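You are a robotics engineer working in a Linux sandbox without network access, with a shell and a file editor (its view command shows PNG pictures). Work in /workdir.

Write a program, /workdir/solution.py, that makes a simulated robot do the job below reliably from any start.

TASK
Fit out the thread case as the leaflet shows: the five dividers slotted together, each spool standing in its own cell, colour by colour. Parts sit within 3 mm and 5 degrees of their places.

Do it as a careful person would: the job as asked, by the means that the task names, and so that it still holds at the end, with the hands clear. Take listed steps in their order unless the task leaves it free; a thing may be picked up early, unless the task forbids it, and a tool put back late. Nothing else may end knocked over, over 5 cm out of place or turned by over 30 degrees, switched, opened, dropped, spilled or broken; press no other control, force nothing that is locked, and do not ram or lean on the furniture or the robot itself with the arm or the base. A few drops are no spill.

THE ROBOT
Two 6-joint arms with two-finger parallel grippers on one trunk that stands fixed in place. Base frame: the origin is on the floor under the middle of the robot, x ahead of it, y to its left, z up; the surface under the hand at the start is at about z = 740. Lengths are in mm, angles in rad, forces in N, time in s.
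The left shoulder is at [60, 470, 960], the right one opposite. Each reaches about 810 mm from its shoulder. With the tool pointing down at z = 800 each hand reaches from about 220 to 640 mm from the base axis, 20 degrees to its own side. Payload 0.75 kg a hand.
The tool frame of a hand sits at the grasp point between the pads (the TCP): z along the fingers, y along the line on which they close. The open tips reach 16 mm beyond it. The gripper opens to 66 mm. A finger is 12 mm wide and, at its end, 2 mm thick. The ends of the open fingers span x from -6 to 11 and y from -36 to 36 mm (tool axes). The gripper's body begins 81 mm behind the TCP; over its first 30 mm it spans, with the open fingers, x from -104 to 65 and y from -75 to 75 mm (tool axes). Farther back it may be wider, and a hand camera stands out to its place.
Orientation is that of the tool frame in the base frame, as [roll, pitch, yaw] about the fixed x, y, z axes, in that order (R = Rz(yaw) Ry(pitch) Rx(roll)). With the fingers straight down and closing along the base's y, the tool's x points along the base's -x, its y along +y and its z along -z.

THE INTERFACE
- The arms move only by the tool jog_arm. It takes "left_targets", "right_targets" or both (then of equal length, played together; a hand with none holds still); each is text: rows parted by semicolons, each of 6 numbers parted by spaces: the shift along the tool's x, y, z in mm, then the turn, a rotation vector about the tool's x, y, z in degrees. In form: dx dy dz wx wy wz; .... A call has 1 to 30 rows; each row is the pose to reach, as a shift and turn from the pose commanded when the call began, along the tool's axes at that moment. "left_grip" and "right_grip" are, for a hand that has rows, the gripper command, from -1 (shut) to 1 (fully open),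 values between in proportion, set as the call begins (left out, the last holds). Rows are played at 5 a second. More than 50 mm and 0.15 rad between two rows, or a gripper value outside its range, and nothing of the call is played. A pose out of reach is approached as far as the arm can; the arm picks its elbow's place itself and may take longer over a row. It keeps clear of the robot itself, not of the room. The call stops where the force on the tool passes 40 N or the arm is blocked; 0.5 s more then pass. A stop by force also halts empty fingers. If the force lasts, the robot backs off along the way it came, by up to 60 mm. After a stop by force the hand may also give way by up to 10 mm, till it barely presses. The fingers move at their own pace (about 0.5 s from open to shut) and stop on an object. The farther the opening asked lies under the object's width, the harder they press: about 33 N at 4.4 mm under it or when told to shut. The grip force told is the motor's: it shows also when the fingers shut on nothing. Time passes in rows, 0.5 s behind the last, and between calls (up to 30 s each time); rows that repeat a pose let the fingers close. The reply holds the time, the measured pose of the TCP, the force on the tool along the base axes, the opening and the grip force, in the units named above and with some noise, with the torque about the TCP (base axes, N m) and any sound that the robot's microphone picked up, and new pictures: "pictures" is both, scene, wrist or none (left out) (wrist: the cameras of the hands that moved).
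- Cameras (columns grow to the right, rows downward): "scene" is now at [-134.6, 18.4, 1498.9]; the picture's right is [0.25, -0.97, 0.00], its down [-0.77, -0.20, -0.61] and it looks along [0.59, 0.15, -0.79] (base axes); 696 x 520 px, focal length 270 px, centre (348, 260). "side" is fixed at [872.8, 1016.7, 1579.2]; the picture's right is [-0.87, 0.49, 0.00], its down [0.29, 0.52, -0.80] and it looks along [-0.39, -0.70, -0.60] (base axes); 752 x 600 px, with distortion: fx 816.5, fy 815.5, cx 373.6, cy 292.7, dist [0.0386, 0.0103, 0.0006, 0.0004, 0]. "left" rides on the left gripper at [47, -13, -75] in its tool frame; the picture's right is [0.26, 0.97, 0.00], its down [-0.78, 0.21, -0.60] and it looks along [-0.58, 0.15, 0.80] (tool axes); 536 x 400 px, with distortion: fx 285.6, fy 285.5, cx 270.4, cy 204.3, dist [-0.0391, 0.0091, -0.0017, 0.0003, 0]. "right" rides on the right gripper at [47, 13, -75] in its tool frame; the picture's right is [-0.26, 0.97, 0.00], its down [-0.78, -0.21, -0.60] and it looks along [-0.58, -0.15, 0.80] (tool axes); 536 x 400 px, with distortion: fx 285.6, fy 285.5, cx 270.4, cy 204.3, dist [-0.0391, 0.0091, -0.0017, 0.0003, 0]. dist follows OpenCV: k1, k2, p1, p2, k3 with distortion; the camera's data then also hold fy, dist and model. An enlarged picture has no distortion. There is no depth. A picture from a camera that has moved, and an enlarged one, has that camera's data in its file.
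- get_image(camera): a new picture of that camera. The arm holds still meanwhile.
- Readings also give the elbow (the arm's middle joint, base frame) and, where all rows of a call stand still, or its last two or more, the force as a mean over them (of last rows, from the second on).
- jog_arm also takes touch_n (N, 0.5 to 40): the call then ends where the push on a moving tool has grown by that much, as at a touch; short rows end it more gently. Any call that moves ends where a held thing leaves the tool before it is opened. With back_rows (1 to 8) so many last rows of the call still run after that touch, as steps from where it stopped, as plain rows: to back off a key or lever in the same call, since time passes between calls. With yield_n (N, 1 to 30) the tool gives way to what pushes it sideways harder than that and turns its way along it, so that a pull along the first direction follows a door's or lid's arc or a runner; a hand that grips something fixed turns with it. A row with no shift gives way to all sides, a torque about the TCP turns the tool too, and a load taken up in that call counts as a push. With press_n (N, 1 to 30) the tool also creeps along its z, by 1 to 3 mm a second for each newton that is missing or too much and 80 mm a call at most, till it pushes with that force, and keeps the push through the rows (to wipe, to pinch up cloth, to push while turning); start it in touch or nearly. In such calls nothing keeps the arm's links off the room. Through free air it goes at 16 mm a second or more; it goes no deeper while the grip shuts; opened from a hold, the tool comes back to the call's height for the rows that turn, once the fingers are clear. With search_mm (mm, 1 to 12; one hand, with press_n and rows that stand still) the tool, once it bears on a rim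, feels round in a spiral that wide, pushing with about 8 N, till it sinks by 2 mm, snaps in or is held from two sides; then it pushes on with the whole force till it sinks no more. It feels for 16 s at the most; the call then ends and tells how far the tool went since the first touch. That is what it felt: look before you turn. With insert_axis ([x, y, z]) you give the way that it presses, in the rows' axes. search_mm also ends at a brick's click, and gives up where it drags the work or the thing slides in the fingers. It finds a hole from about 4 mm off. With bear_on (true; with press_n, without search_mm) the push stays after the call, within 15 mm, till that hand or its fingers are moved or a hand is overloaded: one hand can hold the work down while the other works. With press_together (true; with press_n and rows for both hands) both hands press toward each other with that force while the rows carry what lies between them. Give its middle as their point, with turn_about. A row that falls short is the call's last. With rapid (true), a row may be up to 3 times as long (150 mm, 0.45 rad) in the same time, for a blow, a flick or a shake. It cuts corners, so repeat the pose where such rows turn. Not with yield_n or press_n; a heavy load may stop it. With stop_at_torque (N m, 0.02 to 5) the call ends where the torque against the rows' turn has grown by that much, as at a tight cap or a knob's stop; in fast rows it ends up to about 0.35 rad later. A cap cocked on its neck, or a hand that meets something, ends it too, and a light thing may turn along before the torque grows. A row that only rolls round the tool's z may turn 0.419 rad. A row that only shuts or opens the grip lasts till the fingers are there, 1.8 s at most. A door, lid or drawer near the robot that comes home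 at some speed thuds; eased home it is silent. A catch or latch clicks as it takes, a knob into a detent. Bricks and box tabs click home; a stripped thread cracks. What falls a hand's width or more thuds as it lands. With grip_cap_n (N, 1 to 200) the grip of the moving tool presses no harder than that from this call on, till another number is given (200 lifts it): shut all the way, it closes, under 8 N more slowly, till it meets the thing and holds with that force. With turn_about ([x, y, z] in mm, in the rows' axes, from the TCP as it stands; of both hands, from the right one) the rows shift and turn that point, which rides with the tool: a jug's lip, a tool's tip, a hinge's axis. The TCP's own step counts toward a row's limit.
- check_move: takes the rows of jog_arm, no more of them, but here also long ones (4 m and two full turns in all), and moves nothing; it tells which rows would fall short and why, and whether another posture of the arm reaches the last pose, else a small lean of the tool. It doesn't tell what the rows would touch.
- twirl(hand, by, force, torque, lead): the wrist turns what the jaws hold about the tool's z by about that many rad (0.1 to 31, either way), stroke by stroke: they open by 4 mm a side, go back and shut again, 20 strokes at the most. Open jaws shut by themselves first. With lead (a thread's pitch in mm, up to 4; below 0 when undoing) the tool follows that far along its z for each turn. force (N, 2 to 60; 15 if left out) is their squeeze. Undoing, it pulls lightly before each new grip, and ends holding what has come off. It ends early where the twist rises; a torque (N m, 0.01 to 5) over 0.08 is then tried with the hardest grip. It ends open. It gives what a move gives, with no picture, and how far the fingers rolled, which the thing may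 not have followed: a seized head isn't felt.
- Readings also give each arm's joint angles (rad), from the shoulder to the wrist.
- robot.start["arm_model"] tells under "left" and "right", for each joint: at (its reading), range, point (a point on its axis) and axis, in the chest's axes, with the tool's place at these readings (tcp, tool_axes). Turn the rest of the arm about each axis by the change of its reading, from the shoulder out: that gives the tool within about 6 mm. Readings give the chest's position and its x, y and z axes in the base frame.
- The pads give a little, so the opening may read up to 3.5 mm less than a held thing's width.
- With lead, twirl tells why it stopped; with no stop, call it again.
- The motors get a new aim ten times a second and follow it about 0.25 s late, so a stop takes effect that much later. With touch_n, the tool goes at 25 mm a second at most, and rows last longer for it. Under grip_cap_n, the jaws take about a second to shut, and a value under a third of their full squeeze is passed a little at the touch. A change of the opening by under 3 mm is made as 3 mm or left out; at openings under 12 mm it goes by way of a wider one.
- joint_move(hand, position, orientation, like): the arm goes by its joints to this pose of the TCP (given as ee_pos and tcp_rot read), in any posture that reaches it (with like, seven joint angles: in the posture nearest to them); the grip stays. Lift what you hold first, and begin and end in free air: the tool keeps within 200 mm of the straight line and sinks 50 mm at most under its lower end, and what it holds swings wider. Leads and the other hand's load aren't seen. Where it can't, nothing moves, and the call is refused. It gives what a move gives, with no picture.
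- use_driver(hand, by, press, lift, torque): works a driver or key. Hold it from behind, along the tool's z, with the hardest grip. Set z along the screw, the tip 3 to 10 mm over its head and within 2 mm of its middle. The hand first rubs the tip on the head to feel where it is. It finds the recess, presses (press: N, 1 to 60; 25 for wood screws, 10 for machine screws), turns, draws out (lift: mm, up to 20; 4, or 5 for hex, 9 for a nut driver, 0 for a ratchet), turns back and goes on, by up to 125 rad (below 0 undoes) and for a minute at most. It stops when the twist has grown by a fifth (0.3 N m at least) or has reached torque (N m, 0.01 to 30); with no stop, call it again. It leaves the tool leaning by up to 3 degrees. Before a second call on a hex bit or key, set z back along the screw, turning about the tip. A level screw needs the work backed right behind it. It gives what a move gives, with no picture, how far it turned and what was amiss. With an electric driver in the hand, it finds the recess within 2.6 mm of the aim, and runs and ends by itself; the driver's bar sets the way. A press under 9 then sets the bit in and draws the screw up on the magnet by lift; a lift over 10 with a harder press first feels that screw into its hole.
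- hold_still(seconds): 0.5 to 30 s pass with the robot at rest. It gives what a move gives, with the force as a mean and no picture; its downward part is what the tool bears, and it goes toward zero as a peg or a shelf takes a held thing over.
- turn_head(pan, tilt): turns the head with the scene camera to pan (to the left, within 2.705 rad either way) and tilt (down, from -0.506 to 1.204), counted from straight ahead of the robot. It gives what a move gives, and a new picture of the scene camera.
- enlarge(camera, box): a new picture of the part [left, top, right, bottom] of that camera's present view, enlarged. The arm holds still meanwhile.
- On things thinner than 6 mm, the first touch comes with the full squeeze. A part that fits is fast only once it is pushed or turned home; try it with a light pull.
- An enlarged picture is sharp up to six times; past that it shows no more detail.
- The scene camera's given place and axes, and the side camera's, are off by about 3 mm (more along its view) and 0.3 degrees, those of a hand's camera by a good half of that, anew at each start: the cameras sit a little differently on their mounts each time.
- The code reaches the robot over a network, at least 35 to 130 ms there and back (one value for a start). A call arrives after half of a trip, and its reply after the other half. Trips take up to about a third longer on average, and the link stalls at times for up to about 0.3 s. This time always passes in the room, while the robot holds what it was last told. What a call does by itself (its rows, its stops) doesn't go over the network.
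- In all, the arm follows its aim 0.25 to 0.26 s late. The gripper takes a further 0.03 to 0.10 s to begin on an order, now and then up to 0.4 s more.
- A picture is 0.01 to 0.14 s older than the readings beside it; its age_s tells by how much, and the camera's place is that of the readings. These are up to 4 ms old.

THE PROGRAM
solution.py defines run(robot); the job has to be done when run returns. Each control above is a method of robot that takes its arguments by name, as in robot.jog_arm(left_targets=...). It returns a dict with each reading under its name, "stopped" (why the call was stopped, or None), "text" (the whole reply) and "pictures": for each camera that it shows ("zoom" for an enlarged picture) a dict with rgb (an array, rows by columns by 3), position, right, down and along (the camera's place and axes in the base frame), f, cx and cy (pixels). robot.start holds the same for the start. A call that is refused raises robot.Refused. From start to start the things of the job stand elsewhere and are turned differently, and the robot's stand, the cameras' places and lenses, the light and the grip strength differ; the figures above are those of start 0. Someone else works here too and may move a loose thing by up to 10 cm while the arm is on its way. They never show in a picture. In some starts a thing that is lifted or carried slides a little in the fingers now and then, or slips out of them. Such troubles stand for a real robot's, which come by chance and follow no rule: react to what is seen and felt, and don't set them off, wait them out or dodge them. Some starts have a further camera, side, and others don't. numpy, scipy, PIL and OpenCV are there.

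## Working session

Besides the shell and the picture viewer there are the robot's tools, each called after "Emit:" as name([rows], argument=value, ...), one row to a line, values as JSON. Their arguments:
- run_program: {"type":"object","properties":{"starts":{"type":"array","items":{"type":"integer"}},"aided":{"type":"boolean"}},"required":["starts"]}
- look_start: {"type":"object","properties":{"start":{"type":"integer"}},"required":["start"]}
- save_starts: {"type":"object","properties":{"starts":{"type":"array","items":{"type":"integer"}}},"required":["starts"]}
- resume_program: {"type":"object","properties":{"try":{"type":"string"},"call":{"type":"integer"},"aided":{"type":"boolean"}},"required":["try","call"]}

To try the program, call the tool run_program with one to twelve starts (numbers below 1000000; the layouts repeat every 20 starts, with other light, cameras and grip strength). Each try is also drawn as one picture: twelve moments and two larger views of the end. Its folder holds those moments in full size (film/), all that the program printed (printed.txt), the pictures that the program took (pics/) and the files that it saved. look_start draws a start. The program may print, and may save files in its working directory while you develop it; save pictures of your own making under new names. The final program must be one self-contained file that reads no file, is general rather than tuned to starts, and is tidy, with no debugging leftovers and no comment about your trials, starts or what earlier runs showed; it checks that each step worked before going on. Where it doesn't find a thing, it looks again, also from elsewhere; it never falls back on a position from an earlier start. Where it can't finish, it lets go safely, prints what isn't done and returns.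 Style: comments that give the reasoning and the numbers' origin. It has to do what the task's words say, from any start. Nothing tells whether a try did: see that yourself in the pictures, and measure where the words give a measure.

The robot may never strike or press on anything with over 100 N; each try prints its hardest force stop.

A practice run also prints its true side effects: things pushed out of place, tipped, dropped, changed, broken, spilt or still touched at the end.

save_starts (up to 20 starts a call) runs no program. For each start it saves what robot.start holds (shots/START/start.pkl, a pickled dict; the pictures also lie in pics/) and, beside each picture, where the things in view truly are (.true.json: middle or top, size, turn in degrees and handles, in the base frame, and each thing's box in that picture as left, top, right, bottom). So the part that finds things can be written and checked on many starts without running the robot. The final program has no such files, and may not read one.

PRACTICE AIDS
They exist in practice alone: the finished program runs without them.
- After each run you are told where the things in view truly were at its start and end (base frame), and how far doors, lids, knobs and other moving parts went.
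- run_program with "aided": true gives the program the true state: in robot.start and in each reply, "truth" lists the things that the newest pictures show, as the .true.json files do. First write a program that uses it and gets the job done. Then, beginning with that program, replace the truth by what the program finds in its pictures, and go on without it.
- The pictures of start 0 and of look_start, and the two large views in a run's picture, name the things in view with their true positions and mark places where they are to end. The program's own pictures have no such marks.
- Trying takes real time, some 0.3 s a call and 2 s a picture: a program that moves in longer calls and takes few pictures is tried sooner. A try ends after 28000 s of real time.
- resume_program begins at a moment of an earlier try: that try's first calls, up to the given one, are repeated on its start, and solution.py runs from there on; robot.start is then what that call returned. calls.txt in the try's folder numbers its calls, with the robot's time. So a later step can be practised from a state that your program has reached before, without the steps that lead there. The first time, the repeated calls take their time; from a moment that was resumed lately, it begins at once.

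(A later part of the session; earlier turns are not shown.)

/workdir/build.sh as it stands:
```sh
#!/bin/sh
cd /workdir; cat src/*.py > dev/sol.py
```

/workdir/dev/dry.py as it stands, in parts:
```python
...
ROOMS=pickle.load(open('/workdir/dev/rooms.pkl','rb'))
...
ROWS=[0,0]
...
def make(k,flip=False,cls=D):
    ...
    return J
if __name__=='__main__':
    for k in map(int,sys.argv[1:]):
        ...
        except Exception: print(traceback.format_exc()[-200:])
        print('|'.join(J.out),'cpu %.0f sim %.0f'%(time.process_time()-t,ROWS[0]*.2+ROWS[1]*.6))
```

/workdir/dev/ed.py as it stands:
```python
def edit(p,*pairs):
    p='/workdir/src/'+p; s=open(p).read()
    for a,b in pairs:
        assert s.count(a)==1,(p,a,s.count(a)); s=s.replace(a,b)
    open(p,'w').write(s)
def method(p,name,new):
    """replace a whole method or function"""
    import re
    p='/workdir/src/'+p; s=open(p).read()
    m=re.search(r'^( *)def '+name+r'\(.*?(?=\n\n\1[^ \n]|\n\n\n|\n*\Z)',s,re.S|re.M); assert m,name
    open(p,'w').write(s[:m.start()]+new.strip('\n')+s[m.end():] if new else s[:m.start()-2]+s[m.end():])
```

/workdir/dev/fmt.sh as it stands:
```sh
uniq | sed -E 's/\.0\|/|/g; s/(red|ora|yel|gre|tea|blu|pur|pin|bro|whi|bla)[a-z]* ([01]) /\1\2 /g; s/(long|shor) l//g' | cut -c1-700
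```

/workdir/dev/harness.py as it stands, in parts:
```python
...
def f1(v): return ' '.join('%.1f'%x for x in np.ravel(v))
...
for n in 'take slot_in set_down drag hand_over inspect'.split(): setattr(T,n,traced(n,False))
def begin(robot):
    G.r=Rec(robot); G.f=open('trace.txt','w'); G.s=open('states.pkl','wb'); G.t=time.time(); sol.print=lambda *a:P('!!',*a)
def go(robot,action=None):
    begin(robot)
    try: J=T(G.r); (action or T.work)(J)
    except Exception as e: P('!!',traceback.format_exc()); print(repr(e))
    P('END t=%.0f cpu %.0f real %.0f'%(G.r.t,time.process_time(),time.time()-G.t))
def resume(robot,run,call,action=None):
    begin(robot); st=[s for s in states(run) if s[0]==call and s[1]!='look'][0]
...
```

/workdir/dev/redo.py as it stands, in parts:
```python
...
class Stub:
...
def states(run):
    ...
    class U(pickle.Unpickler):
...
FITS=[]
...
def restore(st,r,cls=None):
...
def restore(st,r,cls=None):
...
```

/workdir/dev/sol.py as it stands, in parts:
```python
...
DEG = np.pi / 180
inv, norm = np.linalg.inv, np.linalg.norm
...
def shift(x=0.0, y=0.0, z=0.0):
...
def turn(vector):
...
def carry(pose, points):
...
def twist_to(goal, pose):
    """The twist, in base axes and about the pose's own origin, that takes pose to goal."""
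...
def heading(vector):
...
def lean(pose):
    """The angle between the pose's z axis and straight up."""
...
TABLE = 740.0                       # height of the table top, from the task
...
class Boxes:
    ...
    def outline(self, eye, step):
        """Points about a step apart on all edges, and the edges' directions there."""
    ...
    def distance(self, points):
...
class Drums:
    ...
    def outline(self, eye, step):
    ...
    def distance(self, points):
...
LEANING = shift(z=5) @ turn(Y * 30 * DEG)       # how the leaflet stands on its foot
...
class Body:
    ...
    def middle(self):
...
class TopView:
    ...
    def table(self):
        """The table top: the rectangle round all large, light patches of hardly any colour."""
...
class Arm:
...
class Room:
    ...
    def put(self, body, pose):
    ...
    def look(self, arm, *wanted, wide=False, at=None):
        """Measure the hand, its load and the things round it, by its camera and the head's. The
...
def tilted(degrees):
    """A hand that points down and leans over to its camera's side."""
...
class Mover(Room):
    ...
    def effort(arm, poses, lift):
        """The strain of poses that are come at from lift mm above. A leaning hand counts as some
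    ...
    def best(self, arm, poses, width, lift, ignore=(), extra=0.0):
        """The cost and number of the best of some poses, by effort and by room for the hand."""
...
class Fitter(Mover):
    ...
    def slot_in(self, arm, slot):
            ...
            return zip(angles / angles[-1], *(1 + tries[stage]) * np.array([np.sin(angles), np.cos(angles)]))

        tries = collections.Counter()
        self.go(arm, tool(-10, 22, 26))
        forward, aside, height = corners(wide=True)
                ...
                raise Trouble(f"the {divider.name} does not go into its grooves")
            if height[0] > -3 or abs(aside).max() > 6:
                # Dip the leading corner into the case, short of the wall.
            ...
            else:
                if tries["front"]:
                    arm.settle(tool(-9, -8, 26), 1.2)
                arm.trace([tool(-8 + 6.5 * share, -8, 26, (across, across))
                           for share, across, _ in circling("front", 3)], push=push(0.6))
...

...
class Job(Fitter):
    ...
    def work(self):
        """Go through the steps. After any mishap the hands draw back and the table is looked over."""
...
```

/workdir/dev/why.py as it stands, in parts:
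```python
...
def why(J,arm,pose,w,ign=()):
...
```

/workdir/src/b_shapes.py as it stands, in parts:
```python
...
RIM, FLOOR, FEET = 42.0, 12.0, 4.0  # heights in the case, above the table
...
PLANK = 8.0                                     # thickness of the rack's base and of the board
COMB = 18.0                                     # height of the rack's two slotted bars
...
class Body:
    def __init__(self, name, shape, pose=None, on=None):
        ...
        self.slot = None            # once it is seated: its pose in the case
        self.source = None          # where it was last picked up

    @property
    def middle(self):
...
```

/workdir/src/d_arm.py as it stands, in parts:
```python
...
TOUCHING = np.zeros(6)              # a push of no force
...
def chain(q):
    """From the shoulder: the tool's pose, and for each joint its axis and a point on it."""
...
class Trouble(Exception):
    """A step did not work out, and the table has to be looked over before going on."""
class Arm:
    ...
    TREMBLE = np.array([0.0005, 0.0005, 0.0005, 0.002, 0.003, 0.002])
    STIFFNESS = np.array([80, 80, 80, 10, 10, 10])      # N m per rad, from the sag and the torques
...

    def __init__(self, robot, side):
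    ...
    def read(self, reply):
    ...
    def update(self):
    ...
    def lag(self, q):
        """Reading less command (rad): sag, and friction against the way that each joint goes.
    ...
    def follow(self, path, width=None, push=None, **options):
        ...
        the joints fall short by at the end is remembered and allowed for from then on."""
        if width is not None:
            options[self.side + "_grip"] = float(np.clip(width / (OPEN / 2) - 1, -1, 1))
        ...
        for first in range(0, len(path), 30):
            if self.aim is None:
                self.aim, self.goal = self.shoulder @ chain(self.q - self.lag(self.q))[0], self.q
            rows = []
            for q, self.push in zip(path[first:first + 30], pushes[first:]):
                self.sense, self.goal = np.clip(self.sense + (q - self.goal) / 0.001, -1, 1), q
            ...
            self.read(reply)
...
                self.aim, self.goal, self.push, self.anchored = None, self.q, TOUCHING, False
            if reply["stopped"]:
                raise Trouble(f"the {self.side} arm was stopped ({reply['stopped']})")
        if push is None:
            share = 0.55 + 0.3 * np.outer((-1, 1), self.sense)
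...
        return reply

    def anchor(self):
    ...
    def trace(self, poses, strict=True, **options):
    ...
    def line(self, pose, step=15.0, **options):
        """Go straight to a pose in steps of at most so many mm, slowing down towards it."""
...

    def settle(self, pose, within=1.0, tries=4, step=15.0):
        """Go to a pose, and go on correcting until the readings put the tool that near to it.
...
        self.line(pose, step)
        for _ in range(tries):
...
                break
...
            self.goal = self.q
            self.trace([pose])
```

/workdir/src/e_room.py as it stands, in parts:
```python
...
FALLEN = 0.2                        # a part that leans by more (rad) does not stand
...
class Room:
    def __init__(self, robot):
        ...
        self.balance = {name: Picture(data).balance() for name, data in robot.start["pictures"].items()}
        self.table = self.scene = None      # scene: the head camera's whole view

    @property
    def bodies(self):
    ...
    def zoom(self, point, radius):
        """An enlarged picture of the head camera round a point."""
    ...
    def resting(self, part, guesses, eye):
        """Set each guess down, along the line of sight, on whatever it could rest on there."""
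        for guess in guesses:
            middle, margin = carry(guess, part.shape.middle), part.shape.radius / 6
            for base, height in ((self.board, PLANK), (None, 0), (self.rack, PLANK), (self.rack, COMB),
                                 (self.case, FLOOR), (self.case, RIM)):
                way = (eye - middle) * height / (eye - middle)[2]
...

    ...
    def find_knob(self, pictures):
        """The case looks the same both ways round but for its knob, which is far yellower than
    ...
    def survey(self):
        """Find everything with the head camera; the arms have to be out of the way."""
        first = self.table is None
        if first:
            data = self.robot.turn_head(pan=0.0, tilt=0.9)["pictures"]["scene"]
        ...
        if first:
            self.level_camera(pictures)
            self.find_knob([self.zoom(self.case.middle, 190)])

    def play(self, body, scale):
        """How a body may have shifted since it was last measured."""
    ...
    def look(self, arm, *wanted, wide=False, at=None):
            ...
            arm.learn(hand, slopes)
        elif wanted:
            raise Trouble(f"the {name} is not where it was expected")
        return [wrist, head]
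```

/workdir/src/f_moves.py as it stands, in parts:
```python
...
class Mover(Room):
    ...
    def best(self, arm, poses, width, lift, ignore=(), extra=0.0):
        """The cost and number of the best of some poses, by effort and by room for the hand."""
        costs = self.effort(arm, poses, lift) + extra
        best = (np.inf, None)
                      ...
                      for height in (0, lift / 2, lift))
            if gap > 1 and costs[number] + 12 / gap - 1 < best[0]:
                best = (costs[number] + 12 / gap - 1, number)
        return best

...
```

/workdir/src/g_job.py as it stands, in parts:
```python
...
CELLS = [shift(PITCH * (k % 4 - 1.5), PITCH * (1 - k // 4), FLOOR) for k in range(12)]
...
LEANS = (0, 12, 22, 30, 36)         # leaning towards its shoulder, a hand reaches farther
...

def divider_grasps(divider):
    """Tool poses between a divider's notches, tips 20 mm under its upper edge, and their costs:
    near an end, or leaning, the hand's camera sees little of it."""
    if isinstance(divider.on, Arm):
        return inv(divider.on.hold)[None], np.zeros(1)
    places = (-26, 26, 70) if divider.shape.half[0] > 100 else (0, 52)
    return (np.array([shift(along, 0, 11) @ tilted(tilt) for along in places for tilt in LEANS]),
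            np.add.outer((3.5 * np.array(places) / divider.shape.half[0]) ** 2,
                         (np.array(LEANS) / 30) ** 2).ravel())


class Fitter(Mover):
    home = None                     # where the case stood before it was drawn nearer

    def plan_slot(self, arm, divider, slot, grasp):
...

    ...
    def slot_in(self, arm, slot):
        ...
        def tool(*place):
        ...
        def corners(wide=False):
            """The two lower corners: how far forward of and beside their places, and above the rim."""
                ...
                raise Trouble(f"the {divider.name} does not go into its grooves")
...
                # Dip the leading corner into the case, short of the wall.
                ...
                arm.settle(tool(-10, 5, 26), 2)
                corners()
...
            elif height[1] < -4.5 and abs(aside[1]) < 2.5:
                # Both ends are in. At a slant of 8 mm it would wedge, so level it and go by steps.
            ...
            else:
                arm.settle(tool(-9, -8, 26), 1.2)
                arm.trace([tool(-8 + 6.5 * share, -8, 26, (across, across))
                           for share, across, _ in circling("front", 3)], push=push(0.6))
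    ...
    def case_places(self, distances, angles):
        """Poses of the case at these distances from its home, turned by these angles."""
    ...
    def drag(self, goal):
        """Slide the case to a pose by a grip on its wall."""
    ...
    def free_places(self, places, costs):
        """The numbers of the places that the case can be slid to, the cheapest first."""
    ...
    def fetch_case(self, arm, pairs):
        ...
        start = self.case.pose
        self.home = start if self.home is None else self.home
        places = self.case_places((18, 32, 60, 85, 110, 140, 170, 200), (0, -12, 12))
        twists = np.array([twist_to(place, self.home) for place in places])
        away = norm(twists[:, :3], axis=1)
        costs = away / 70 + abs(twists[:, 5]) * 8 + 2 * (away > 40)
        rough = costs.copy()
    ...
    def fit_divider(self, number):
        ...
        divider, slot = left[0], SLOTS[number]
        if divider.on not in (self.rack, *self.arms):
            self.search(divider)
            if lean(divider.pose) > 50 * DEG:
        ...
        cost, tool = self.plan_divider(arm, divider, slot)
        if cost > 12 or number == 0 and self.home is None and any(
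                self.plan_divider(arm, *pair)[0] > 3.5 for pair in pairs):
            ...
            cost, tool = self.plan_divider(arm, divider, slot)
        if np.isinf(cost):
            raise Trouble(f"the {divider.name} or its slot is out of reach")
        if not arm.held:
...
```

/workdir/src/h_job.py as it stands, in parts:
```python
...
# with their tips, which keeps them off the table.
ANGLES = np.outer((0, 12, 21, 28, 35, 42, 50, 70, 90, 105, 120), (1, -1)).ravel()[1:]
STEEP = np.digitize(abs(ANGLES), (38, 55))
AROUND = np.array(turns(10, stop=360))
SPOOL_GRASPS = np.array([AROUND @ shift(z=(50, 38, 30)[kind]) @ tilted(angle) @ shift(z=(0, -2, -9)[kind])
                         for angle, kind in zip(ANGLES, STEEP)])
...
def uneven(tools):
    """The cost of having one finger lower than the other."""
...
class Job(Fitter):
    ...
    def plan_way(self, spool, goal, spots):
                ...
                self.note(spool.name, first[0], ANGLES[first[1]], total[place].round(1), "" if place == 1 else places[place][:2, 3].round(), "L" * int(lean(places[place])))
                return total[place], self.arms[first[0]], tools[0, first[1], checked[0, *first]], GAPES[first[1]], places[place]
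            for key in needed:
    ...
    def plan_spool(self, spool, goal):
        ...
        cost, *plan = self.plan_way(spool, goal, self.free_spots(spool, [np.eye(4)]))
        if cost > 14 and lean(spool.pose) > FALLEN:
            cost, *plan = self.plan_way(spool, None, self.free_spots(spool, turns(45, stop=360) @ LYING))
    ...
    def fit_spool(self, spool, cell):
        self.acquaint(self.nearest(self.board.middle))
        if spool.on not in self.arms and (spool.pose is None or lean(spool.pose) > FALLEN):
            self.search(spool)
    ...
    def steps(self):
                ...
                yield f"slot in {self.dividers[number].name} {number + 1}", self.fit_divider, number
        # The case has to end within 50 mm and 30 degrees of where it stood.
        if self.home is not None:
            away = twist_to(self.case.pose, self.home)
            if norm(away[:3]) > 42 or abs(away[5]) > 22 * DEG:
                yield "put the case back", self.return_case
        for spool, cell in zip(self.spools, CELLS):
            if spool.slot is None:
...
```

```bash
cd /workdir/dev; python3 - <<'E'
from ed import *
edit('d_arm.py',
('''            if reply["stopped"]:
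                self.aim, self.goal, self.push, self.anchored = None, self.q, TOUCHING, False
                raise Trouble(f"the {self.side} arm was stopped ({reply['stopped']})")
        if push is None:
            share = 0.55 + 0.3 * np.outer((-1, 1), self.sense)
            self.trail = np.clip(self.trail + share * (self.q - self.goal), -0.03, 0.03)
        return reply
''','''            if reply["stopped"] or "out of reach" in reply["text"]:
                self.aim, self.goal, self.push, self.anchored = None, self.q, TOUCHING, False
            if reply["stopped"]:
                raise Trouble(f"the {self.side} arm was stopped ({reply['stopped']})")
        if push is None:
            share = 0.55 + 0.3 * np.outer((-1, 1), self.sense)
            self.trail = np.clip(self.trail + share * (self.q - self.goal), -self.TRAIL, self.TRAIL)
            self.anchored &= abs(self.trail).max() < self.TRAIL
        return reply
'''),
('''        if self.aim is None:
            self.aim, self.goal = self.shoulder @ chain(self.q - self.lag(self.q))[0], self.q
        if width''','''        if width'''),
('''            rows = []
''','''            if self.aim is None:
                self.aim, self.goal = self.shoulder @ chain(self.q - self.lag(self.q))[0], self.q
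            rows = []
'''),
('''# N m per rad, from the sag and the torques
''','''# N m per rad, from the sag and the torques
    TRAIL = 0.022                   # rad; friction explains 0.016, so more is a touch or a lost aim
'''))
method('d_arm.py','settle','''
    def settle(self, pose, within=1.0, tries=4, step=15.0):
        """Go to a pose, and go on correcting until the readings put the tool that near to it.
        Friction leaves it up to 10 mm off; if it is more, something is in the way."""
        self.line(pose, step)
        for _ in range(tries):
            off = norm(twist_to(pose, self.pose) * (1, 1, 0.6, 60, 60, 60))
            if off < within:
                break
            if off > 13:
                raise Trouble(f"the {self.side} hand does not get where it is sent")
            self.goal = self.q
            self.trace([pose])
''')
edit('g_job.py',
('''                if tries["front"]:
                    arm.settle(tool(-9, -8, 26), 1.2)
''','''                arm.settle(tool(-9, -8, 26), 1.2)
'''),
('''                corners()
                arm.settle(tool(-9, -8, 26), 1.2)
''','''                corners()
                arm.settle(tool(-9, -8, 26), 2)
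'''),
('''if height[0] > -3 or abs(aside).max() > 6:''','''if height[0] > -3 or abs(aside).max() > 6 or forward[0] < -14:'''))
E
python3 - <<'E'
from redo import *
# how far off is the tool after the first line() of a settle?  approximate from logs: command vs reading is not stored, so replay
import sol
print(open('mkrooms.py').read()[:900])
E
```

```text
from redo import *
out={}
for k in range(20):
    L=load(SURVEY[k]); r=L[0][3]; R=Room(types.SimpleNamespace(start=full(r)))
    for a in R.arms: a.read(L[3][3])
    P=[R.hide_arms(Picture(pic(L[n][3]),R.balance['scene'])) for n in (3,7,5,4,6)]
    R.table=TopView(P[:1],8).table(); R.scene=P[0]; P=P[1:]
    R.find_furniture(P); R.find_dividers(P); R.find_spools(P[3:]); R.level_camera(P); R.find_knob(P[2:3])
    out[k]=dict(table=(R.table.shape.half,R.table.pose),poses=[b.pose for b in (R.case,R.rack,R.board,R.leaflet,*R.dividers,*R.spools)])
    print(k,[(s.name,None if s.pose is None else s.middle.round().tolist(),None if s.pose is None else round(heading(s.pose[:3,2])/DEG)) for s in R.spools if s.pose is None or lean(s.pose)>1])
pickle.dump(out,open('rooms.pkl','wb'))
```

```bash
cd /workdir/dev; cat > mc.py <<'E'
"""Dry runs on made-up layouts (seed >= 100) with random arm errors: mc.py seed..."""
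from dry import *
def gaps(J):
    pts=lambda b:carry(b.pose,b.shape.outline(Z,10)[0])
    c,r=pts(J.case),pts(J.rack)
    return np.array([J.rack.distance(c).min(),J.board.distance(c).min(),J.leaflet.distance(c).min(),J.leaflet.distance(r).min(),min(s.distance(c).min() for s in J.spools),min(J.leaflet.distance(s.middle)[0] for s in J.spools),c[:,0].min(),r[:,0].min()])
def made(seed,cls=D):
    g=np.random.default_rng(seed); U=g.uniform
    while True:
        k=g.integers(20); J=make(k,g.integers(2),cls); B=np.round(J.board.pose[:2,3]/50)*50
        o=np.round(ROOMS[g.integers(20)]['poses'][2][0,3]/50)*50, np.round(ROOMS[g.integers(20)]['poses'][2][1,3]/50)*50
        d=shift(*(o-B))
        for b in (J.board,*J.spools): b.pose=d@b.pose
        J.table.pose=shift(0,d[1,3]/2)@J.table.pose
        if min(s.middle[0] for s in J.spools)<204 or max(norm(s.middle[:2]-(60,-470)) for s in J.spools)>705: continue
        for _ in range(60):
            J.case.pose=shift(o[0]+U(-35,70),o[1]+U(240,335),TABLE)@turn(Z*U(0,360)*DEG)
            J.put(J.rack,shift(o[0]+U(-70,60),o[1]+U(540,630),TABLE)@turn(Z*U(-35,35)*DEG))
            J.leaflet.pose=shift(o[0]+U(205,256),o[1]+U(185,350),TABLE)@turn(Z*U(-14,10)*DEG)@LEANING
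            if (gaps(J)>(35,25,30,10,25,30,205,180)).all(): break
        else: continue
        J.true={s.name:s.pose for s in J.spools}
        for a in J.arms: a.errors=g.normal(size=30)*a.DOUBT*0.8; a.update()
        return J
if __name__=='__main__':
    if sys.argv[1]=='gaps': print(np.sort([gaps(make(k)) for k in range(20)],0)[[0,1,2,10]]); sys.exit()
    for k in map(int,sys.argv[1:]):
        J=made(k) if k>=100 else make(k%20,k>=20); t=time.process_time(); ROWS[:]=0,0
        print('==',k,'C',J.case.pose[:2,3].round(),round(heading(J.case.pose[:3,0])/DEG),end=' ')
        try: J.work()
        except Exception: print(traceback.format_exc()[-200:])
        print('|'.join(J.out),'cpu %.0f'%(time.process_time()-t),flush=True)
E
cd ..; ./build.sh; cd dev; python3 mc.py gaps
```

```text
[[ 20.11  39.95  33.84  33.4   34.4   30.86 214.37 182.56]
 [ 20.74  42.59  42.25  57.73  38.33  35.07 217.49 187.59]
 [ 26.06  43.17  54.72  71.57  42.08  58.79 218.96 228.84]
 [ 67.87  65.12  86.77 136.12  79.49  89.9  294.71 278.37]]
```

```bash
cd /workdir/dev; sed -i 's/(35,25,30,10,25,30,205,180)/(20,39,33,33,34,30,210,180)/' mc.py; python3 - <<'E'
from ed import *
method('g_job.py','divider_grasps','''
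def divider_grasps(divider):
    """Tool poses between a divider's middle notches, tips 20 mm under its upper edge, and their
    costs: the more the hand leans, the less its camera sees of the divider."""
    if isinstance(divider.on, Arm):
        return inv(divider.on.hold)[None], np.zeros(1)
    places = (-26, 26) if divider.shape.half[0] > 100 else (0,)
    return (np.array([shift(along, 0, 11) @ tilted(tilt) for along in places for tilt in LEANS]),
            (np.array(LEANS * len(places)) / 30) ** 2)
''')
edit('g_job.py',('''170, 200), (0, -12, 12))''','''170, 200), (0, -12, 12, -25, 25, -40, 40))'''),
('''abs(twists[:, 5]) * 8 + 2 * (away > 40)''','''abs(twists[:, 5]) * 6 + 2 * (away > 40)'''))
E
cd ..; ./build.sh; cd dev; cat > mcd.py <<'E'
from mc import *
class DD(D):
    def steps(s): return (x for x in super().steps() if 'slot' in x[0])
for k in map(int,sys.argv[1:]):
    J=made(k,DD) if k>=100 else make(k,cls=DD); c=J.case.pose; t=time.process_time(); msgs=[]; sol.print=lambda *a:msgs.append(a[0][-40:])
    J.work()
    print(k,c[:2,3].round(),round(heading(c[:3,0])/DEG),'|'.join(J.out),set(msgs) or '','cpu %.0f'%(time.process_time()-t),flush=True)
E
(python3 mcd.py $(seq 0 19) > o1 & python3 mcd.py $(seq 100 139) > o2; wait); cat o1 o2 | grep -E 'DRAG|\{' | sh fmt.sh | sed -E 's/ -?(26|0)\|/|/g; s/\.//g; s/ +/ /g'
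```

```text
3 [483 58] 59 case l 0|DRAG [-85 -0 0]| 0| 0| 0| 0| 0 00 cpu 7
4 [560 -29] -99 case r 12|DRAG [-193 52 0]| 0| 0| 0| 0| 12 00 cpu 4
7 [ 423 -130] -99 case r 0|DRAG [-74 42 -12]| 12| 30| 12| 22|case l 0|DRAG [ 44 9 -28]| 22 00 cpu 4
8 [483 -40] 60 case r 0|DRAG [-135 36 25]| 0| 0| 12| 0| 0 00 cpu 4
9 [443 -23] -15 case l 0 -108|DRAG [-60 60 0]| 0| 0| 0| 0| 12 00 cpu 6
10 [383 -14] -174 case l 0|DRAG [-16 28 0]| 0| 0| 0| 0| 0 00 cpu 7
13 [344 -79] -8 case r 0|DRAG [ 0 85 0]| 0| 0| 0| 0| 0 00 cpu 6
14 [513 -50] -179 case r 12 108|DRAG [-147 85 0]| 0| 0| 0| 0| 0 00 cpu 6
15 [395 -57] -174 case l 0|DRAG [-43 74 0]| 0| 0| 0| 0| 0 00 cpu 8
16 [368 -10] 31 case r 0 -78|DRAG [ -9 16 -12]| 0| 0| 0| 0| 0 00 cpu 7
18 [455 16] -94 case l 0 -78|DRAG [-23 23 0]| 0| 0| 0| 0| 12 -00 cpu 7
100 [445 -6] -9 case l 0 -108|DRAG [-78 78 -0]| 0| 0| 0| 0| 0 00 cpu 8
101 [ 397 -104] 106 case r 0 -108|DRAG [-55 95 -25]| 0| 0| 12| 0| 0 00 cpu 4
103 [373 -94] -84 case l 0 -108|DRAG [-55 95 0]| 0| 0| 0| 0| 12 00 cpu 5
104 [403 -75] -8 case l 0 -78|DRAG [-55 95 -0]| 0| 0| 0| 0| 0 -00 cpu 7
106 [428 34] -13 case l 0 -108|DRAG [-23 23 0]| 0| 0| 0| 0| 0 00 cpu 6
107 [418 -40] 177 case r 0 108|DRAG [-31 8 0]| 0| 12| 22| 12| 0 -00 cpu 9
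108 [378 -72] 154 case l 0 78|DRAG [-16 28 12]| 0| 12| 22| 12| 0 00 cpu 9
109 [394 -28] -144 case r 12|DRAG [-16 28 12]| 0| 0| 0| 0| 0 -00 cpu 8
110 [502 70] 169 case l 0 108|DRAG [-28 16 -0]| 0| 0| 22| 0| 0 00 cpu 8
111 [425 27] 173 case l 0 78|DRAG [-23 23 -0]| 0| 0| 0| 0| 0 00 cpu 6
112 [423 4] -156 case l 0 78|DRAG [-28 16 -0]| 0| 0| 12| 0| 0 00 cpu 9
115 [522 118] 0 case l 0 -108|DRAG [-28 16 -0]| 0| 0| 0| 0| 12 00 cpu 6
118 [444 10] -169 case l 0 78|DRAG [-23 23 -0]| 0| 0| 12| 0| 0 00 cpu 9
119 [389 -59] -113 case l 0|DRAG [-42 42 -0]| 0| 0| 0| 0| 12 -00 cpu 8
121 [400 34] -70 case l 0 -108|DRAG [-16 28 -0]| 0| 0| 0| 0| 0 00 cpu 10
122 [482 50] 51 case l 0|DRAG [-52 30 -0]| 0| 0| 0| 0| 0 00 cpu 7
125 [ 442 -102] 9 case l 12 -78|DRAG [-99 99 -12]| 0| 0| 0| 0| 0 -00 cpu 3
127 [446 -24] 114 case r 0|DRAG [-135 36 -25]| 0| 0| 0| 0| 0 00 cpu 9
128 [455 -22] -85 case r 0|DRAG [-82 22 -0]| 0| 0| 0| 0| 22 00 cpu 9
129 [509 -25] -81 case r 12|DRAG [-164 44 -0]| 0| 0| 0| 0| 0 00 cpu 6
130 [444 -67] 3 case r 0 -108|DRAG [-95 55 0]| 0| 0| 0| 0| 12 -00 cpu 5
132 [493 24] -59 case r 0|DRAG [-164 -44 -40]| 0| 0| 0| 0| 12 00 cpu 6
134 [472 64] 109 case l 0 108|DRAG [-23 23 -0]| 0| 0| 12| 0| 0 00 cpu 7
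137 [510 49] 168 case l 0 108|DRAG [-60 60 0]| 0| 0| 0| 0| 0 -00 cpu 7
138 [464 -3] 34 case l 0|DRAG [-74 42 0]| 0| 0| 0| 0| 0 00 cpu 7
```

```bash
cd /workdir/dev; python3 - <<'E'
from ed import *
method('g_job.py','return_case','''
    def at_home(self, pose):
        """The case is to end within 50 mm and 30 degrees of where it stood; this keeps a margin."""
        away = twist_to(pose, self.home)
        return norm(away[:3]) < 42 and abs(away[5]) < 23 * DEG

    def return_case(self):
        """Slide the case back home by the shortest way that leaves all cells within reach. A hand
        that leans by 20 degrees reaches 660 mm from its shoulder."""
        places = np.r_[[self.case.pose], self.case_places((0, 15, 28, 37), (0, -9, 9, -18, 18))]
        cells = (places[:, None] @ CELLS)[..., :2, 3]
        reach = np.min([norm(cells - arm.root[:2, 3], axis=2) for arm in self.arms], 0).max(1)
        costs = [norm(twist_to(place, self.case.pose) * (1, 1, 1, 0, 0, 150))
                 + norm(twist_to(place, self.home) * (1, 1, 1, 0, 0, 100)) ** 2 / 40
                 if self.at_home(place) else np.inf for place in places]
        costs += np.maximum(reach - 660, 0) ** 2 / 10 + 30 * (np.arange(len(places)) > 0)
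        self.drag(next((places[k] for k in self.free_places(places, costs)), self.home))
        self.placed = self.at_home(self.case.pose)
''')
edit('g_job.py',('''    home = None                     # where the case stood before it was drawn nearer
''','''    placed = False                  # whether the case stands where it is to be filled and left
'''),
('''        self.home = start if self.home is None else self.home
''','''        self.placed = False
'''),
('''if cost > 12 or number == 0 and self.home is None and any(''','''if cost > 12 or number == 0 and self.at_home(self.case.pose) and not arm.held and any('''))
edit('e_room.py',('''        self.table = self.scene = None      # scene: the head camera's whole view
''','''        self.table = self.scene = None      # scene: the head camera's whole view
        self.home = None                    # where the case stood at first
'''),
('''            self.find_knob([self.zoom(self.case.middle, 190)])
''','''            self.find_knob([self.zoom(self.case.middle, 190)])
            self.home = self.case.pose
'''),('''        first = self.table is None
''','''        first = self.home is None
'''))
edit('h_job.py',('''        # The case has to end within 50 mm and 30 degrees of where it stood.
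        if self.home is not None:
            away = twist_to(self.case.pose, self.home)
            if norm(away[:3]) > 42 or abs(away[5]) > 22 * DEG:
                yield "put the case back", self.return_case
''','''        if not self.placed:
            yield "put the case back", self.return_case
'''))
E
sed -i 's/    J.true={s.name:s.pose for s in J.spools}/    J.true={s.name:s.pose for s in J.spools}; J.home=J.case.pose/' dry.py mc.py
cd ..; ./build.sh; cd dev; cat > mcs.py <<'E'
"""whole dry runs; prints only drags, costly spool plans and troubles. Seeds 1000*j+k (k<20): layout k with random arm errors."""
from mc import *
for k in map(int,sys.argv[1:]):
    if k%1000>=100: J=made(k)
    else:
        J=make(k%20,k%1000>=20); g=np.random.default_rng(k)
        for a in J.arms: a.errors=g.normal(size=30)*a.DOUBT*0.8*(k>=1000); a.update()
    c=J.case.pose; t=time.process_time(); msgs=[]; sol.print=lambda *a:a[0][0]=='W' and msgs.append(a[0][-50:])
    try: J.work()
    except Exception: msgs.append(traceback.format_exc()[-200:])
    hard=[o for o in J.out if 'spool' in o and float(o.split()[4])>9 or o[:4] in('long','shor') and float(o.split()[2])>25]
    print(k,c[:2,3].round(),round(heading(c[:3,0])/DEG),'end',tw(J.case.pose,c)[[0,1,5]].round(),'moves',sum('spool' in o for o in J.out),'|'.join(hard),set(msgs) or '',flush=True)
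E
(timeout 560 python3 mcs.py 1004 2004 3004 1007 2007 3007 1014 2014 1008 1013 1010 1003 > o1 & timeout 560 python3 mcs.py 115 129 132 137 110 122 125 127 101 > o2; wait); cat o1 o2 | sed -E 's/\. / /g; s/ +/ /g'
```

```text
1004 [560 -29.] -99 end [-36 -10 -0.] moves 0 
2004 [560 -29.] -99 end [-36 9 18.] moves 0 
3004 [560 -29.] -99 end [-37 -0 0.] moves 0 
1007 [ 423 -130.] -99 end [ -7 13 -18.] moves 0 long l 30 26.0 
2007 [ 423 -130.] -99 end [-13 8 -9.] moves 0 shor l 36 0.0 
3007 [ 423 -130.] -99 end [-13 7 -9.] moves 0 long l 30 26.0|shor l 36 0.0 
1014 [513 -50.] -179 end [-32 19 -0.] moves 0 
2014 [513 -50.] -179 end [-32 19 9.] moves 0 
1008 [483 -40.] 60 end [-15 4 9.] moves 0 
1013 [344 -79.] -8 end [-0 15 0.] moves 0 
1010 [383 -14.] -174 end [0 0 0.] moves 0 
1003 [483 58.] 59 end [-15 -0 0.] moves 0 
115 [522 118.] 0 end [-28 16 -0.] moves 0 
129 [509 -25.] -81 end [-15 4 -0.] moves 0 {'s cell: the teal spool or its cell is out of reach'}
132 [493 24.] -59 end [-14 -4 -9.] moves 0 
137 [510 49.] 168 end [-24 14 -9.] moves 0 
110 [502 70.] 169 end [-28 16 -0.] moves 0 
122 [482 50.] 51 end [-13 7 -0.] moves 0 
125 [ 442 -102.] 9 end [-11 11 -0.] moves 0 
127 [446 -24.] 114 end [-14 4 -9.] moves 0 
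101 [ 397 -104.] 106 end [-7 13 -9.] moves 0 
```

```bash
cd /workdir/dev
sed -i "s/'spool' in o and float(o.split()\[4\])>9/o.split()[0] in COL and float(o.split()[3])>9/; s/sum('spool' in o for o in J.out)/sum(o.split()[0] in COL for o in J.out)/" mcs.py; cat resurvey.py; python3 resurvey.py 012_start67 668 orange -p | tail -30 | cut -c1-160
```

```text
"""resurvey.py run call name [-p]: redo the survey (or search) that began at that call, printing the tests of one body"""
from redo import *
import glob
run,n,want=sys.argv[1],int(sys.argv[2]),sys.argv[3]
T=Room.test; PICS=[]
def test(s,b,p,*r):
    a=b.middle; v=T(s,b,p,*r); PICS[:]=p
    if b.name.startswith(want): print(a.round().astype(int),'->',b.middle.round().astype(int),'L%d'%(heading(b.pose[:3,2])/DEG) if lean(b.pose)>.3 else '',round(v,2),end=' | ')
    return v
Room.test=test
r=Stub(run); st=[s for s in states(run) if s[0]==n and s[1] in('survey','search')][0]
J,a,k=restore(st,r)
try: getattr(J,st[1])(*a)
except (Trouble,AssertionError) as e: print(e)
print('\nmissing',[b.name for b in (*J.dividers,*J.spools) if b.pose is None])
if '-p' in sys.argv:
    for f in glob.glob('/workdir/v/*.png'): os.remove(f)
    parts=[b for b in J.bodies if b is not DECK]
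    fit=Fit([(p,parts) for p in PICS],J.bodies,[sliding([b],.1,.1) for b in parts],1)
    sheet([draw(p,fit.edges,1) for p in PICS],2,'/workdir/v/a.png')
[477 -90 812] -> [475 -90 812]  0.12 | [477 -90 812] -> [474 -97 812]  0.47 | [ 528 -104  770] -> [ 526 -106  770]  0.96 | 
missing []
```

View /workdir/v/a.png

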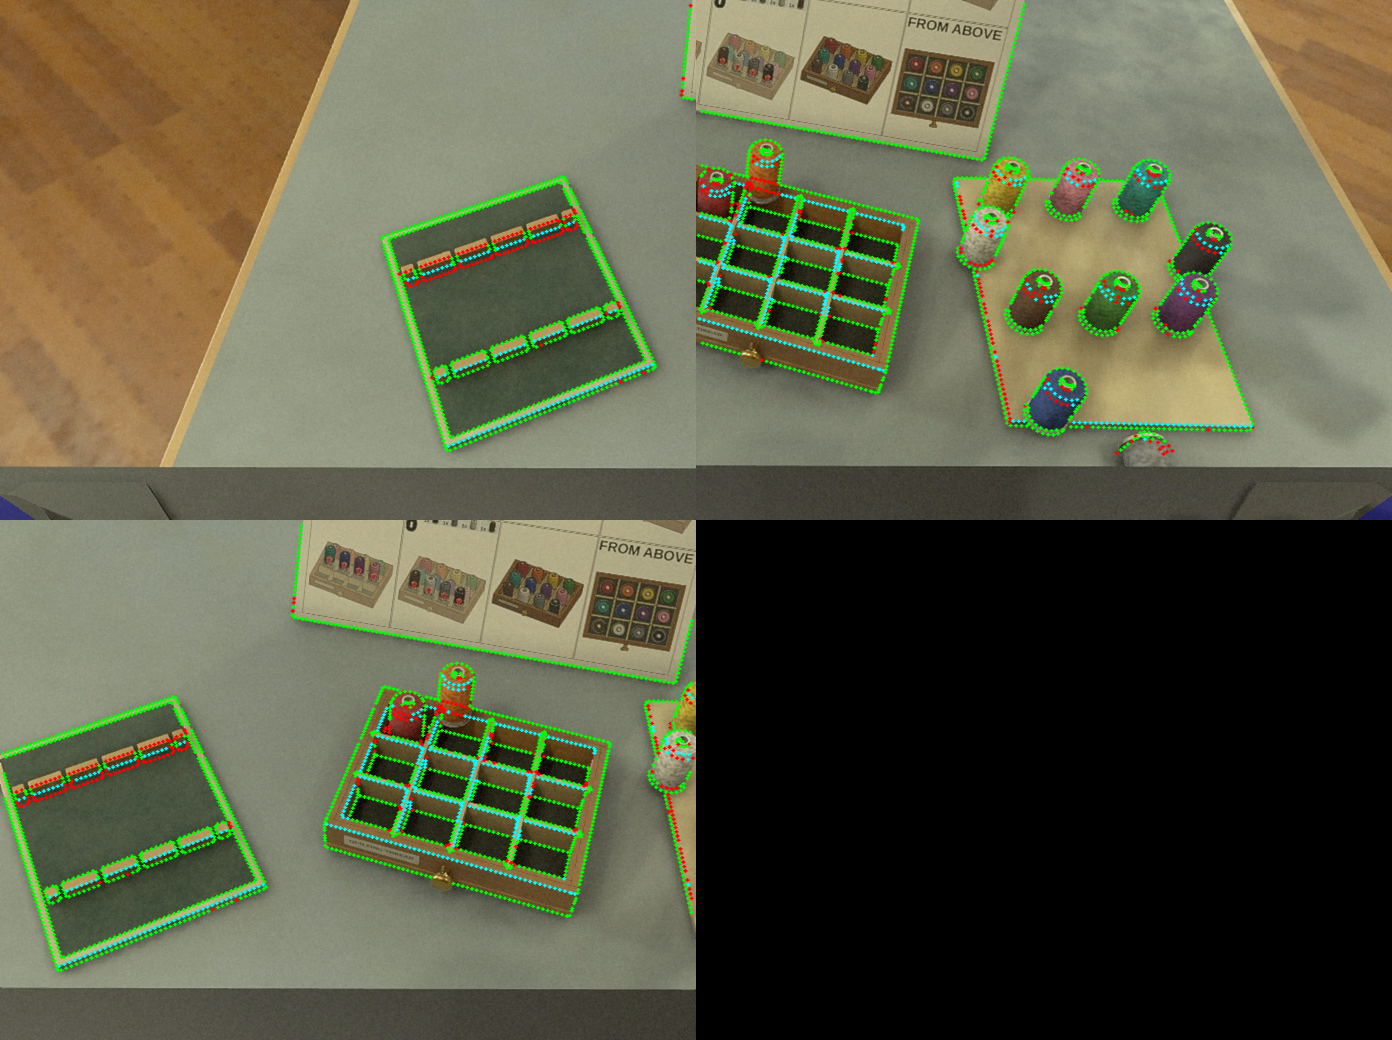

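```bash
cd /workdir/dev; python3 - <<'E'
from redo import *
run='012_start67'; r=Stub(run); S={s[0]+2:s for s in states(run) if s[1]=='look'}
J,a,k=restore(S[675],r)
try: J.look(*a,**k)
except Trouble as e: print(e)
for fit in FITS[-2:]:
    w=fit.looks[0][0]; print(fit.freedoms[0].moved, w.hidden.mean(), w.rgb.mean((0,1)), [(e.body.name,e.count,e.met.sum(),e.faint.sum()) for e in fit.edges if e.picture is w])
print(J.right.width, J.left.pose[:3,3], J.left.q)
E
cd ..; awk -F'[][]' '$2>=262 && $2<=312' runs/012_start60/trace.txt | cut -c1-150;  awk -F'[][]' '$2>=556 && $2<=575' runs/012_start62/trace.txt | cut -c1-150
```

```text
the right hand is not where it was expected
[ 0.07  0.17  0.02  0.   -0.    0.  ] 0.40856809701492536 [66.7  59.91 44.38] [('orange spool', 93, np.int64(5), np.int64(28))]
[-0.06 -0.43 -0.09 -0.    0.   -0.  ] 0.40856809701492536 [66.7  59.91 44.38] [('orange spool', 92, np.int64(5), np.int64(29))]
51.6 [ 202.48  750.46 1069.21] [ 1.1  -0.2   1.74 -0.    1.5  -0.  ]
[264]   r24 w88/562 m0.6 case 93/98 97/372 at(410.4 78.6 38.5) red  83/131 92/48 cell(2.4 0.9 73.2|-1.4 -0.9) hold(5.7 0.3 18.5|-10.8)
[268]   r6 w87/400 m0.2 case 73/77 95/196 at(410.3 78.5 38.5) red  84/88 55/6 cell(-3.8 -1.5 4.9|0.6 0.2) hold(5.9 0.3 18.1|-10.5)
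[272]   r6 w87/440 m0.2 case 73/78 91/184 at(410.3 78.6 38.5) red  90/120 50/6 cell(1.5 0.3 2.3|-0.3 -0.0) hold(5.9 0.3 18.0|-10.4)
[277]   r6 w88/444 m0.1 case 74/77 91/190 at(410.3 78.6 38.5) red  86/113 58/7 cell(-0.5 0.3 4.7|0.0 -0.0) hold(5.9 0.4 18.1|-10.5)
[281]   r6 w87/429 m0.2 case 74/79 90/186 at(410.3 78.5 38.5) red  86/113 36/4 cell(0.5 0.3 2.4|-0.2 -0.1) hold(5.9 0.4 18.0|-10.5)
[285]   r6 w91/658 m0.3 red  92/93 84/26 cell(0.6 0.3 0.0|0.0 0.0) case 94/142 93/307 at(410.4 78.5 38.5) 
[285] FIT_SPOOL t=420 orange spool 
[285] NOTE orange spool 1 28 3.9  
[285] TAKE t=420 right orange spool    
[288]   r24 w80/392 m1.6 oran 94/75 95/114 at(280.0 -337.0 778.0|0) 
[291]   r28 w39/168 m1.0 oran 1/1 3/4 at(280.0 -337.0 778.0|0) 
[291] !! While trying to stand the orange spool in its cell: the orange spool is not where it was expected
[291] WITHDRAW t=430
[296] SURVEY t=444
[299]   missing [] lying ['blue spool']
[299] FIT_SPOOL t=444 orange spool 
[299] NOTE orange spool 1 0 5.5 [300. -60.] 
[299] TAKE t=444 right orange spool    
[302]   r23 w92/528 m0.5 oran 91/81 94/93 at(331.1 -285.4 778.0|0) 
[305]   r6 w91/549 m0.5 oran 91/109 92/61 at(331.1 -285.4 778.0|0) 
[309]   r6 w88/411 m0.5 oran 83/104 84/21 at(331.1 -285.0 778.0|0) 
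[310] SET_DOWN t=464 right 
[556]   r6 w95/301 m0.2 brow 95/88 92/94 at(330.0 -61.0 770.0|0) 
[556] FIT_SPOOL t=771 brown spool 
[556] NOTE brown spool 0 12 1.7  
[556] TAKE t=771 left brown spool    
[562]   r22 w70/306 m0.6 brow 6/7 0/0 at(330.0 -61.0 770.0|0) 
[562] !! While trying to stand the brown spool in its cell: the brown spool is not where it was expected
[562] WITHDRAW t=790
[567] SURVEY t=804
[570]   missing [] lying []
[570] FIT_SPOOL t=804 brown spool 
[570] NOTE brown spool 0 21 2.3  
[570] TAKE t=804 left brown spool    
[574]   r22 w88/422 m0.9 brow 94/81 91/94 at(424.1 -27.3 770.0|0) 
```

```bash
cd /workdir/dev; python3 - <<'E'
from ed import *
edit('e_room.py',
('''        """Set each guess down, along the line of sight, on whatever it could rest on there."""
''','''        """Set each guess down, along the line of sight, on whatever it could rest on there. The
        highest comes first, since a lower one may fit only because much of it is hidden."""
'''),
('''((self.board, PLANK), (None, 0), (self.rack, PLANK), (self.rack, COMB),
                                 (self.case, FLOOR), (self.case, RIM)):''','''((self.case, RIM), (self.rack, COMB), (self.case, FLOOR),
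                                 (self.rack, PLANK), (self.board, PLANK), (None, 0)):'''),
('''        elif wanted:
            raise Trouble''','''        elif wanted:
            wanted[0].missed += 1
            raise Trouble'''))
edit('b_shapes.py',('''# where it was last picked up
''','''# where it was last picked up
        self.missed = 0             # how often a hand has come for it in vain
'''))
edit('h_job.py',('''(spool.pose is None or lean(spool.pose) > FALLEN):''','''(spool.pose is None or lean(spool.pose) > FALLEN or spool.missed):'''))
edit('g_job.py',('''        if divider.on not in (self.rack, *self.arms):
''','''        if divider.on not in self.arms and (divider.on is not self.rack or divider.missed):
'''))
E
cd ..; ./build.sh; cd dev; python3 - <<'E'
from mc import *
from why import why
sol.print=lambda *a:None
J=made(129); J.work(); print(J.out[-8:]); sp=J.spools[4]; print(sp.middle,lean(sp.pose),heading(sp.pose[:3,2])/DEG,(J.case.pose@CELLS[4])[:3,3], J.leaflet.pose[:3,3])
for name,P in (('pick',sp.pose),('cell',J.case.pose@CELLS[4])):
  for arm in J.arms:
    for a,G in zip(ANGLES,SPOOL_GRASPS):
        t=P@G; e=J.effort(arm,t,70)+uneven(t)
        if np.isfinite(e.min()): print(name,arm.side,a,e.min().round(1),J.best(arm,t,46,70,[sp])[0],why(J,arm,t[e.argmin()],46,[sp])[0])
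E
```

```text
['case r 12 -26.0', 'DRAG [150. -40.   0.]', 'red 1 0 4.5 [300. -90.]', 'red 0 21 2.3', 'orange 1 0 5.8 [ 300. -120.]', 'orange 0 28 3.6', 'yellow 1 28 3.5', 'green 1 21 2.5']
[ 723.81 -362.75  770.  ] 0.0 0.0 [482.    55.67 752.  ] [ 701.8  -117.67  745.  ]
pick right 28 1.9 inf (np.float64(-3.9), 'leaflet', [-11.0, 39.0, -25.0])
pick right -28 3.8 inf (np.float64(-3.6), 'leaflet', [13.0, -36.0, -15.0])
pick right 35 1.5 inf (np.float64(-3.8), 'leaflet', [-14.0, 35.0, -20.0])
pick right -35 2.0 inf (np.float64(-2.5), 'leaflet', [13.0, -36.0, -15.0])
pick right 42 2.3 inf (np.float64(-3.7), 'leaflet', [-20.0, 33.0, -45.0])
pick right -42 2.2 inf (np.float64(-3.7), 'leaflet', [20.0, -33.0, -45.0])
pick right 50 4.2 inf (np.float64(-3.9), 'leaflet', [-19.0, 32.0, -40.0])
pick right -50 4.3 inf (np.float64(-3.9), 'leaflet', [19.0, -32.0, -40.0])
cell left 0 5.2 6.9591203675373015 (np.float64(3.8), 'red spool', [-10.0, -32.0, -5.0])
cell left 12 0.2 1.5025564251894603 (np.float64(3.8), 'long divider', [5.0, -24.0, 16.0])
cell left -12 0.3 2.803977806864457 (np.float64(2.6), 'red spool', [-7.0, -32.0, -5.0])
cell left 21 0.5 1.7966513236090456 (np.float64(1.5), 'red spool', [11.0, 34.0, -10.0])
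cell left -21 0.5 3.1607638663888826 (np.float64(3.3), 'long divider', [-5.0, -24.0, 16.0])
cell left 28 0.9 2.6941476565624645 (np.float64(3.5), 'short divider', [5.0, -24.0, 16.0])
cell left -28 0.9 3.2842356942481965 (np.float64(3.5), 'short divider', [-5.0, 24.0, 16.0])
cell left 35 1.6 3.5352434500858694 (np.float64(4.0), 'case', [5.0, 24.0, 16.0])
cell left -35 1.6 3.534396751899064 (np.float64(4.0), 'case', [-5.0, -24.0, 16.0])
cell left 42 2.4 inf (np.float64(-2.2), 'case', [0.0, 24.0, 16.0])
cell left -42 2.4 inf (np.float64(-2.1), 'case', [-6.0, -26.0, 11.0])
cell left 50 3.7 inf (np.float64(-2.1), 'case', [2.0, 24.0, 16.0])
cell left -50 3.7 inf (np.float64(-2.4), 'case', [-6.0, -26.0, 11.0])
cell right 28 2.8 4.274672791978681 (np.float64(4.8), 'case', [5.0, 24.0, 16.0])
cell right -28 5.1 7.337211196429024 (np.float64(3.8), 'long divider', [-5.0, 24.0, 16.0])
cell right 35 1.6 3.2415049345392086 (np.float64(4.5), 'case', [5.0, 24.0, 16.0])
cell right -35 2.2 4.174759531971794 (np.float64(4.0), 'long divider', [-5.0, 24.0, 16.0])
cell right 42 2.3 inf (np.float64(-2.2), 'case', [0.0, 24.0, 16.0])
cell right -42 2.3 inf (np.float64(-1.8), 'long divider', [0.0, 24.0, 16.0])
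cell right 50 3.8 inf (np.float64(-2.4), 'case', [6.0, 26.0, 11.0])
cell right -50 3.8 inf (np.float64(-2.4), 'case', [-6.0, -26.0, 11.0])
```

```bash
cd /workdir/dev; python3 - <<'E'
from ed import *
edit('f_moves.py',('''        """The cost and number of the best of some poses, by effort and by room for the hand."""
''','''        """The cost and number of the best of some poses, by effort and by room for the hand. Its
        blocks are some millimetres stouter than the rounded fingers, which is the last resort."""
'''),
('''            if gap > 1 and costs[number] + 12 / gap - 1 < best[0]:
                best = (costs[number] + 12 / gap - 1, number)
''','''            cost = costs[number] + (12 / gap - 1 if gap > 1 else 40 - 10 * gap)
            if gap > -4.5 and cost < best[0]:
                best = (cost, number)
'''))
edit('h_job.py',('''ANGLES = np.outer((0, 12, 21, 28, 35, 42, 50, 70, 90, 105, 120), (1, -1)).ravel()[1:]
STEEP = np.digitize(abs(ANGLES), (38, 55))
''','''ANGLES = np.outer((0, 12, 21, 28, 35, 41, 42, 50, 70, 90, 105, 120), (1, -1)).ravel()[1:]
STEEP = np.digitize(abs(ANGLES), (42, 55))
'''),
('''                return total[place], self.arms''','''                return there[place].min(), self.arms'''),
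('''        if cost > 14 and lean''','''        if cost > 10 and lean'''))
edit('g_job.py',('''        if np.isinf(cost):
''','''        if cost > 30:
'''))
E
python3 - <<'E'
s=open('harness.py').read()
s=s.replace("def begin(robot):","""_settle=Arm.settle
def settle(s,pose,*a,**k):
    n=G.r.n; offs=[]; tr=s.trace
    def t(*a,**k): r=tr(*a,**k); offs.append(norm(twist_to(pose,s.pose)*(1,1,.6,60,60,60))); return r
    s.trace=t
    try: _settle(s,pose,*a,**k)
    finally:
        del s.trace; G.offs.append(offs)
        if offs and (max(offs)>9 or offs[-1]>3): P('  SETTLE',f1(offs))
def begin(robot):
    Arm.settle=settle; G.offs=[]""")
s=s.replace("""    P('END t=%.0f cpu %.0f real %.0f'%(G.r.t,time.process_time(),time.time()-G.t))
def resume""","""    P('END t=%.0f cpu %.0f real %.0f'%(G.r.t,time.process_time(),time.time()-G.t),'offs',f1(np.percentile([o[0] for o in G.offs if o]+[0],(50,90,100))))
def resume""")
open('harness.py','w').write(s)
E
cd ..; ./build.sh; cd dev
(timeout 560 python3 mcs.py 1004 1007 1027 1014 1000 1020 1013 1033 1010 1015 1035 1009 > o1 & timeout 560 python3 mcs.py 129 140 141 142 143 144 145 146 147 148 149 150 > o2; wait); cat o1 o2 | sed -E 's/\. / /g; s/ +/ /g'
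```

```text
1004 [560 -29.] -99 end [-36 -10 -0.] moves 15 
1007 [ 423 -130.] -99 end [ -7 13 -18.] moves 14 long l 30 26.0 
1027 [ 423 -130.] -99 end [-13 8 -9.] moves 16 long l 30 26.0|shor l 36 0.0|orange 1 -42 82.8 [ 270 -570.]|orange 1 50 9.3 [ 540 -570.]|grey 1 50 9.9 [ 510 -420.] 
1014 [513 -50.] -179 end [-32 19 -0.] moves 13 
1000 [416 70.] 38 end [0 0 0.] moves 19 blue 1 50 9.4 [270 -60.] 
1020 [416 70.] 38 end [0 0 0.] moves 18 blue 1 -42 11.7 [270 -60.] 
1013 [344 -79.] -8 end [-0 15 0.] moves 16 
1033 [344 -79.] -8 end [ 0 15 0.] moves 16 
1010 [383 -14.] -174 end [0 0 0.] moves 16 teal 1 50 9.4 [ 540 -480.]|blue 1 -105 10.8 [ 459 -501.] L 
1015 [395 -57.] -174 end [-8 13 0.] moves 14 
1035 [395 -57.] -174 end [-8 13 -0.] moves 14 
1009 [443 -23.] -15 end [-11 11 0.] moves 15 yellow 1 -50 10.3 [ 270 -120.] 
129 [509 -25.] -81 end [-15 4 -0.] moves 6 {'s cell: the teal spool or its cell is out of reach'}
140 [497 87.] -50 end [-11 11 -0.] moves 21 
141 [365 7.] -166 end [0 0 0.] moves 14 orange 1 -42 13.2 [ 300 -510.]|grey 1 50 9.5 [ 450 -210.] 
142 [396 76.] 82 end [0 0 0.] moves 19 yellow 1 -41 9.1|black 1 50 11.0 [270 -90.] 
143 [375 35.] -92 end [0 0 0.] moves 13 
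144 [357 82.] -176 end [0 0 0.] moves 14 
145 [433 55.] 44 end [0 0 0.] moves 21 blue 1 50 10.0 [270 -90.] 
146 [ 410 -128.] -34 end [0 0 0.] moves 0 {'divider 1: the case cannot be brought within reach'}
147 [481 -8.] -81 end [-15 0 -0.] moves 13 
148 [493 54.] 139 end [-20 20 -0.] moves 19 
149 [378 79.] 117 end [0 0 0.] moves 17 
150 [429 77.] -94 end [0 0 0.] moves 18 teal 1 50 10.7 [330 -90.]|blue 1 50 11.3 [270 -90.] 
```

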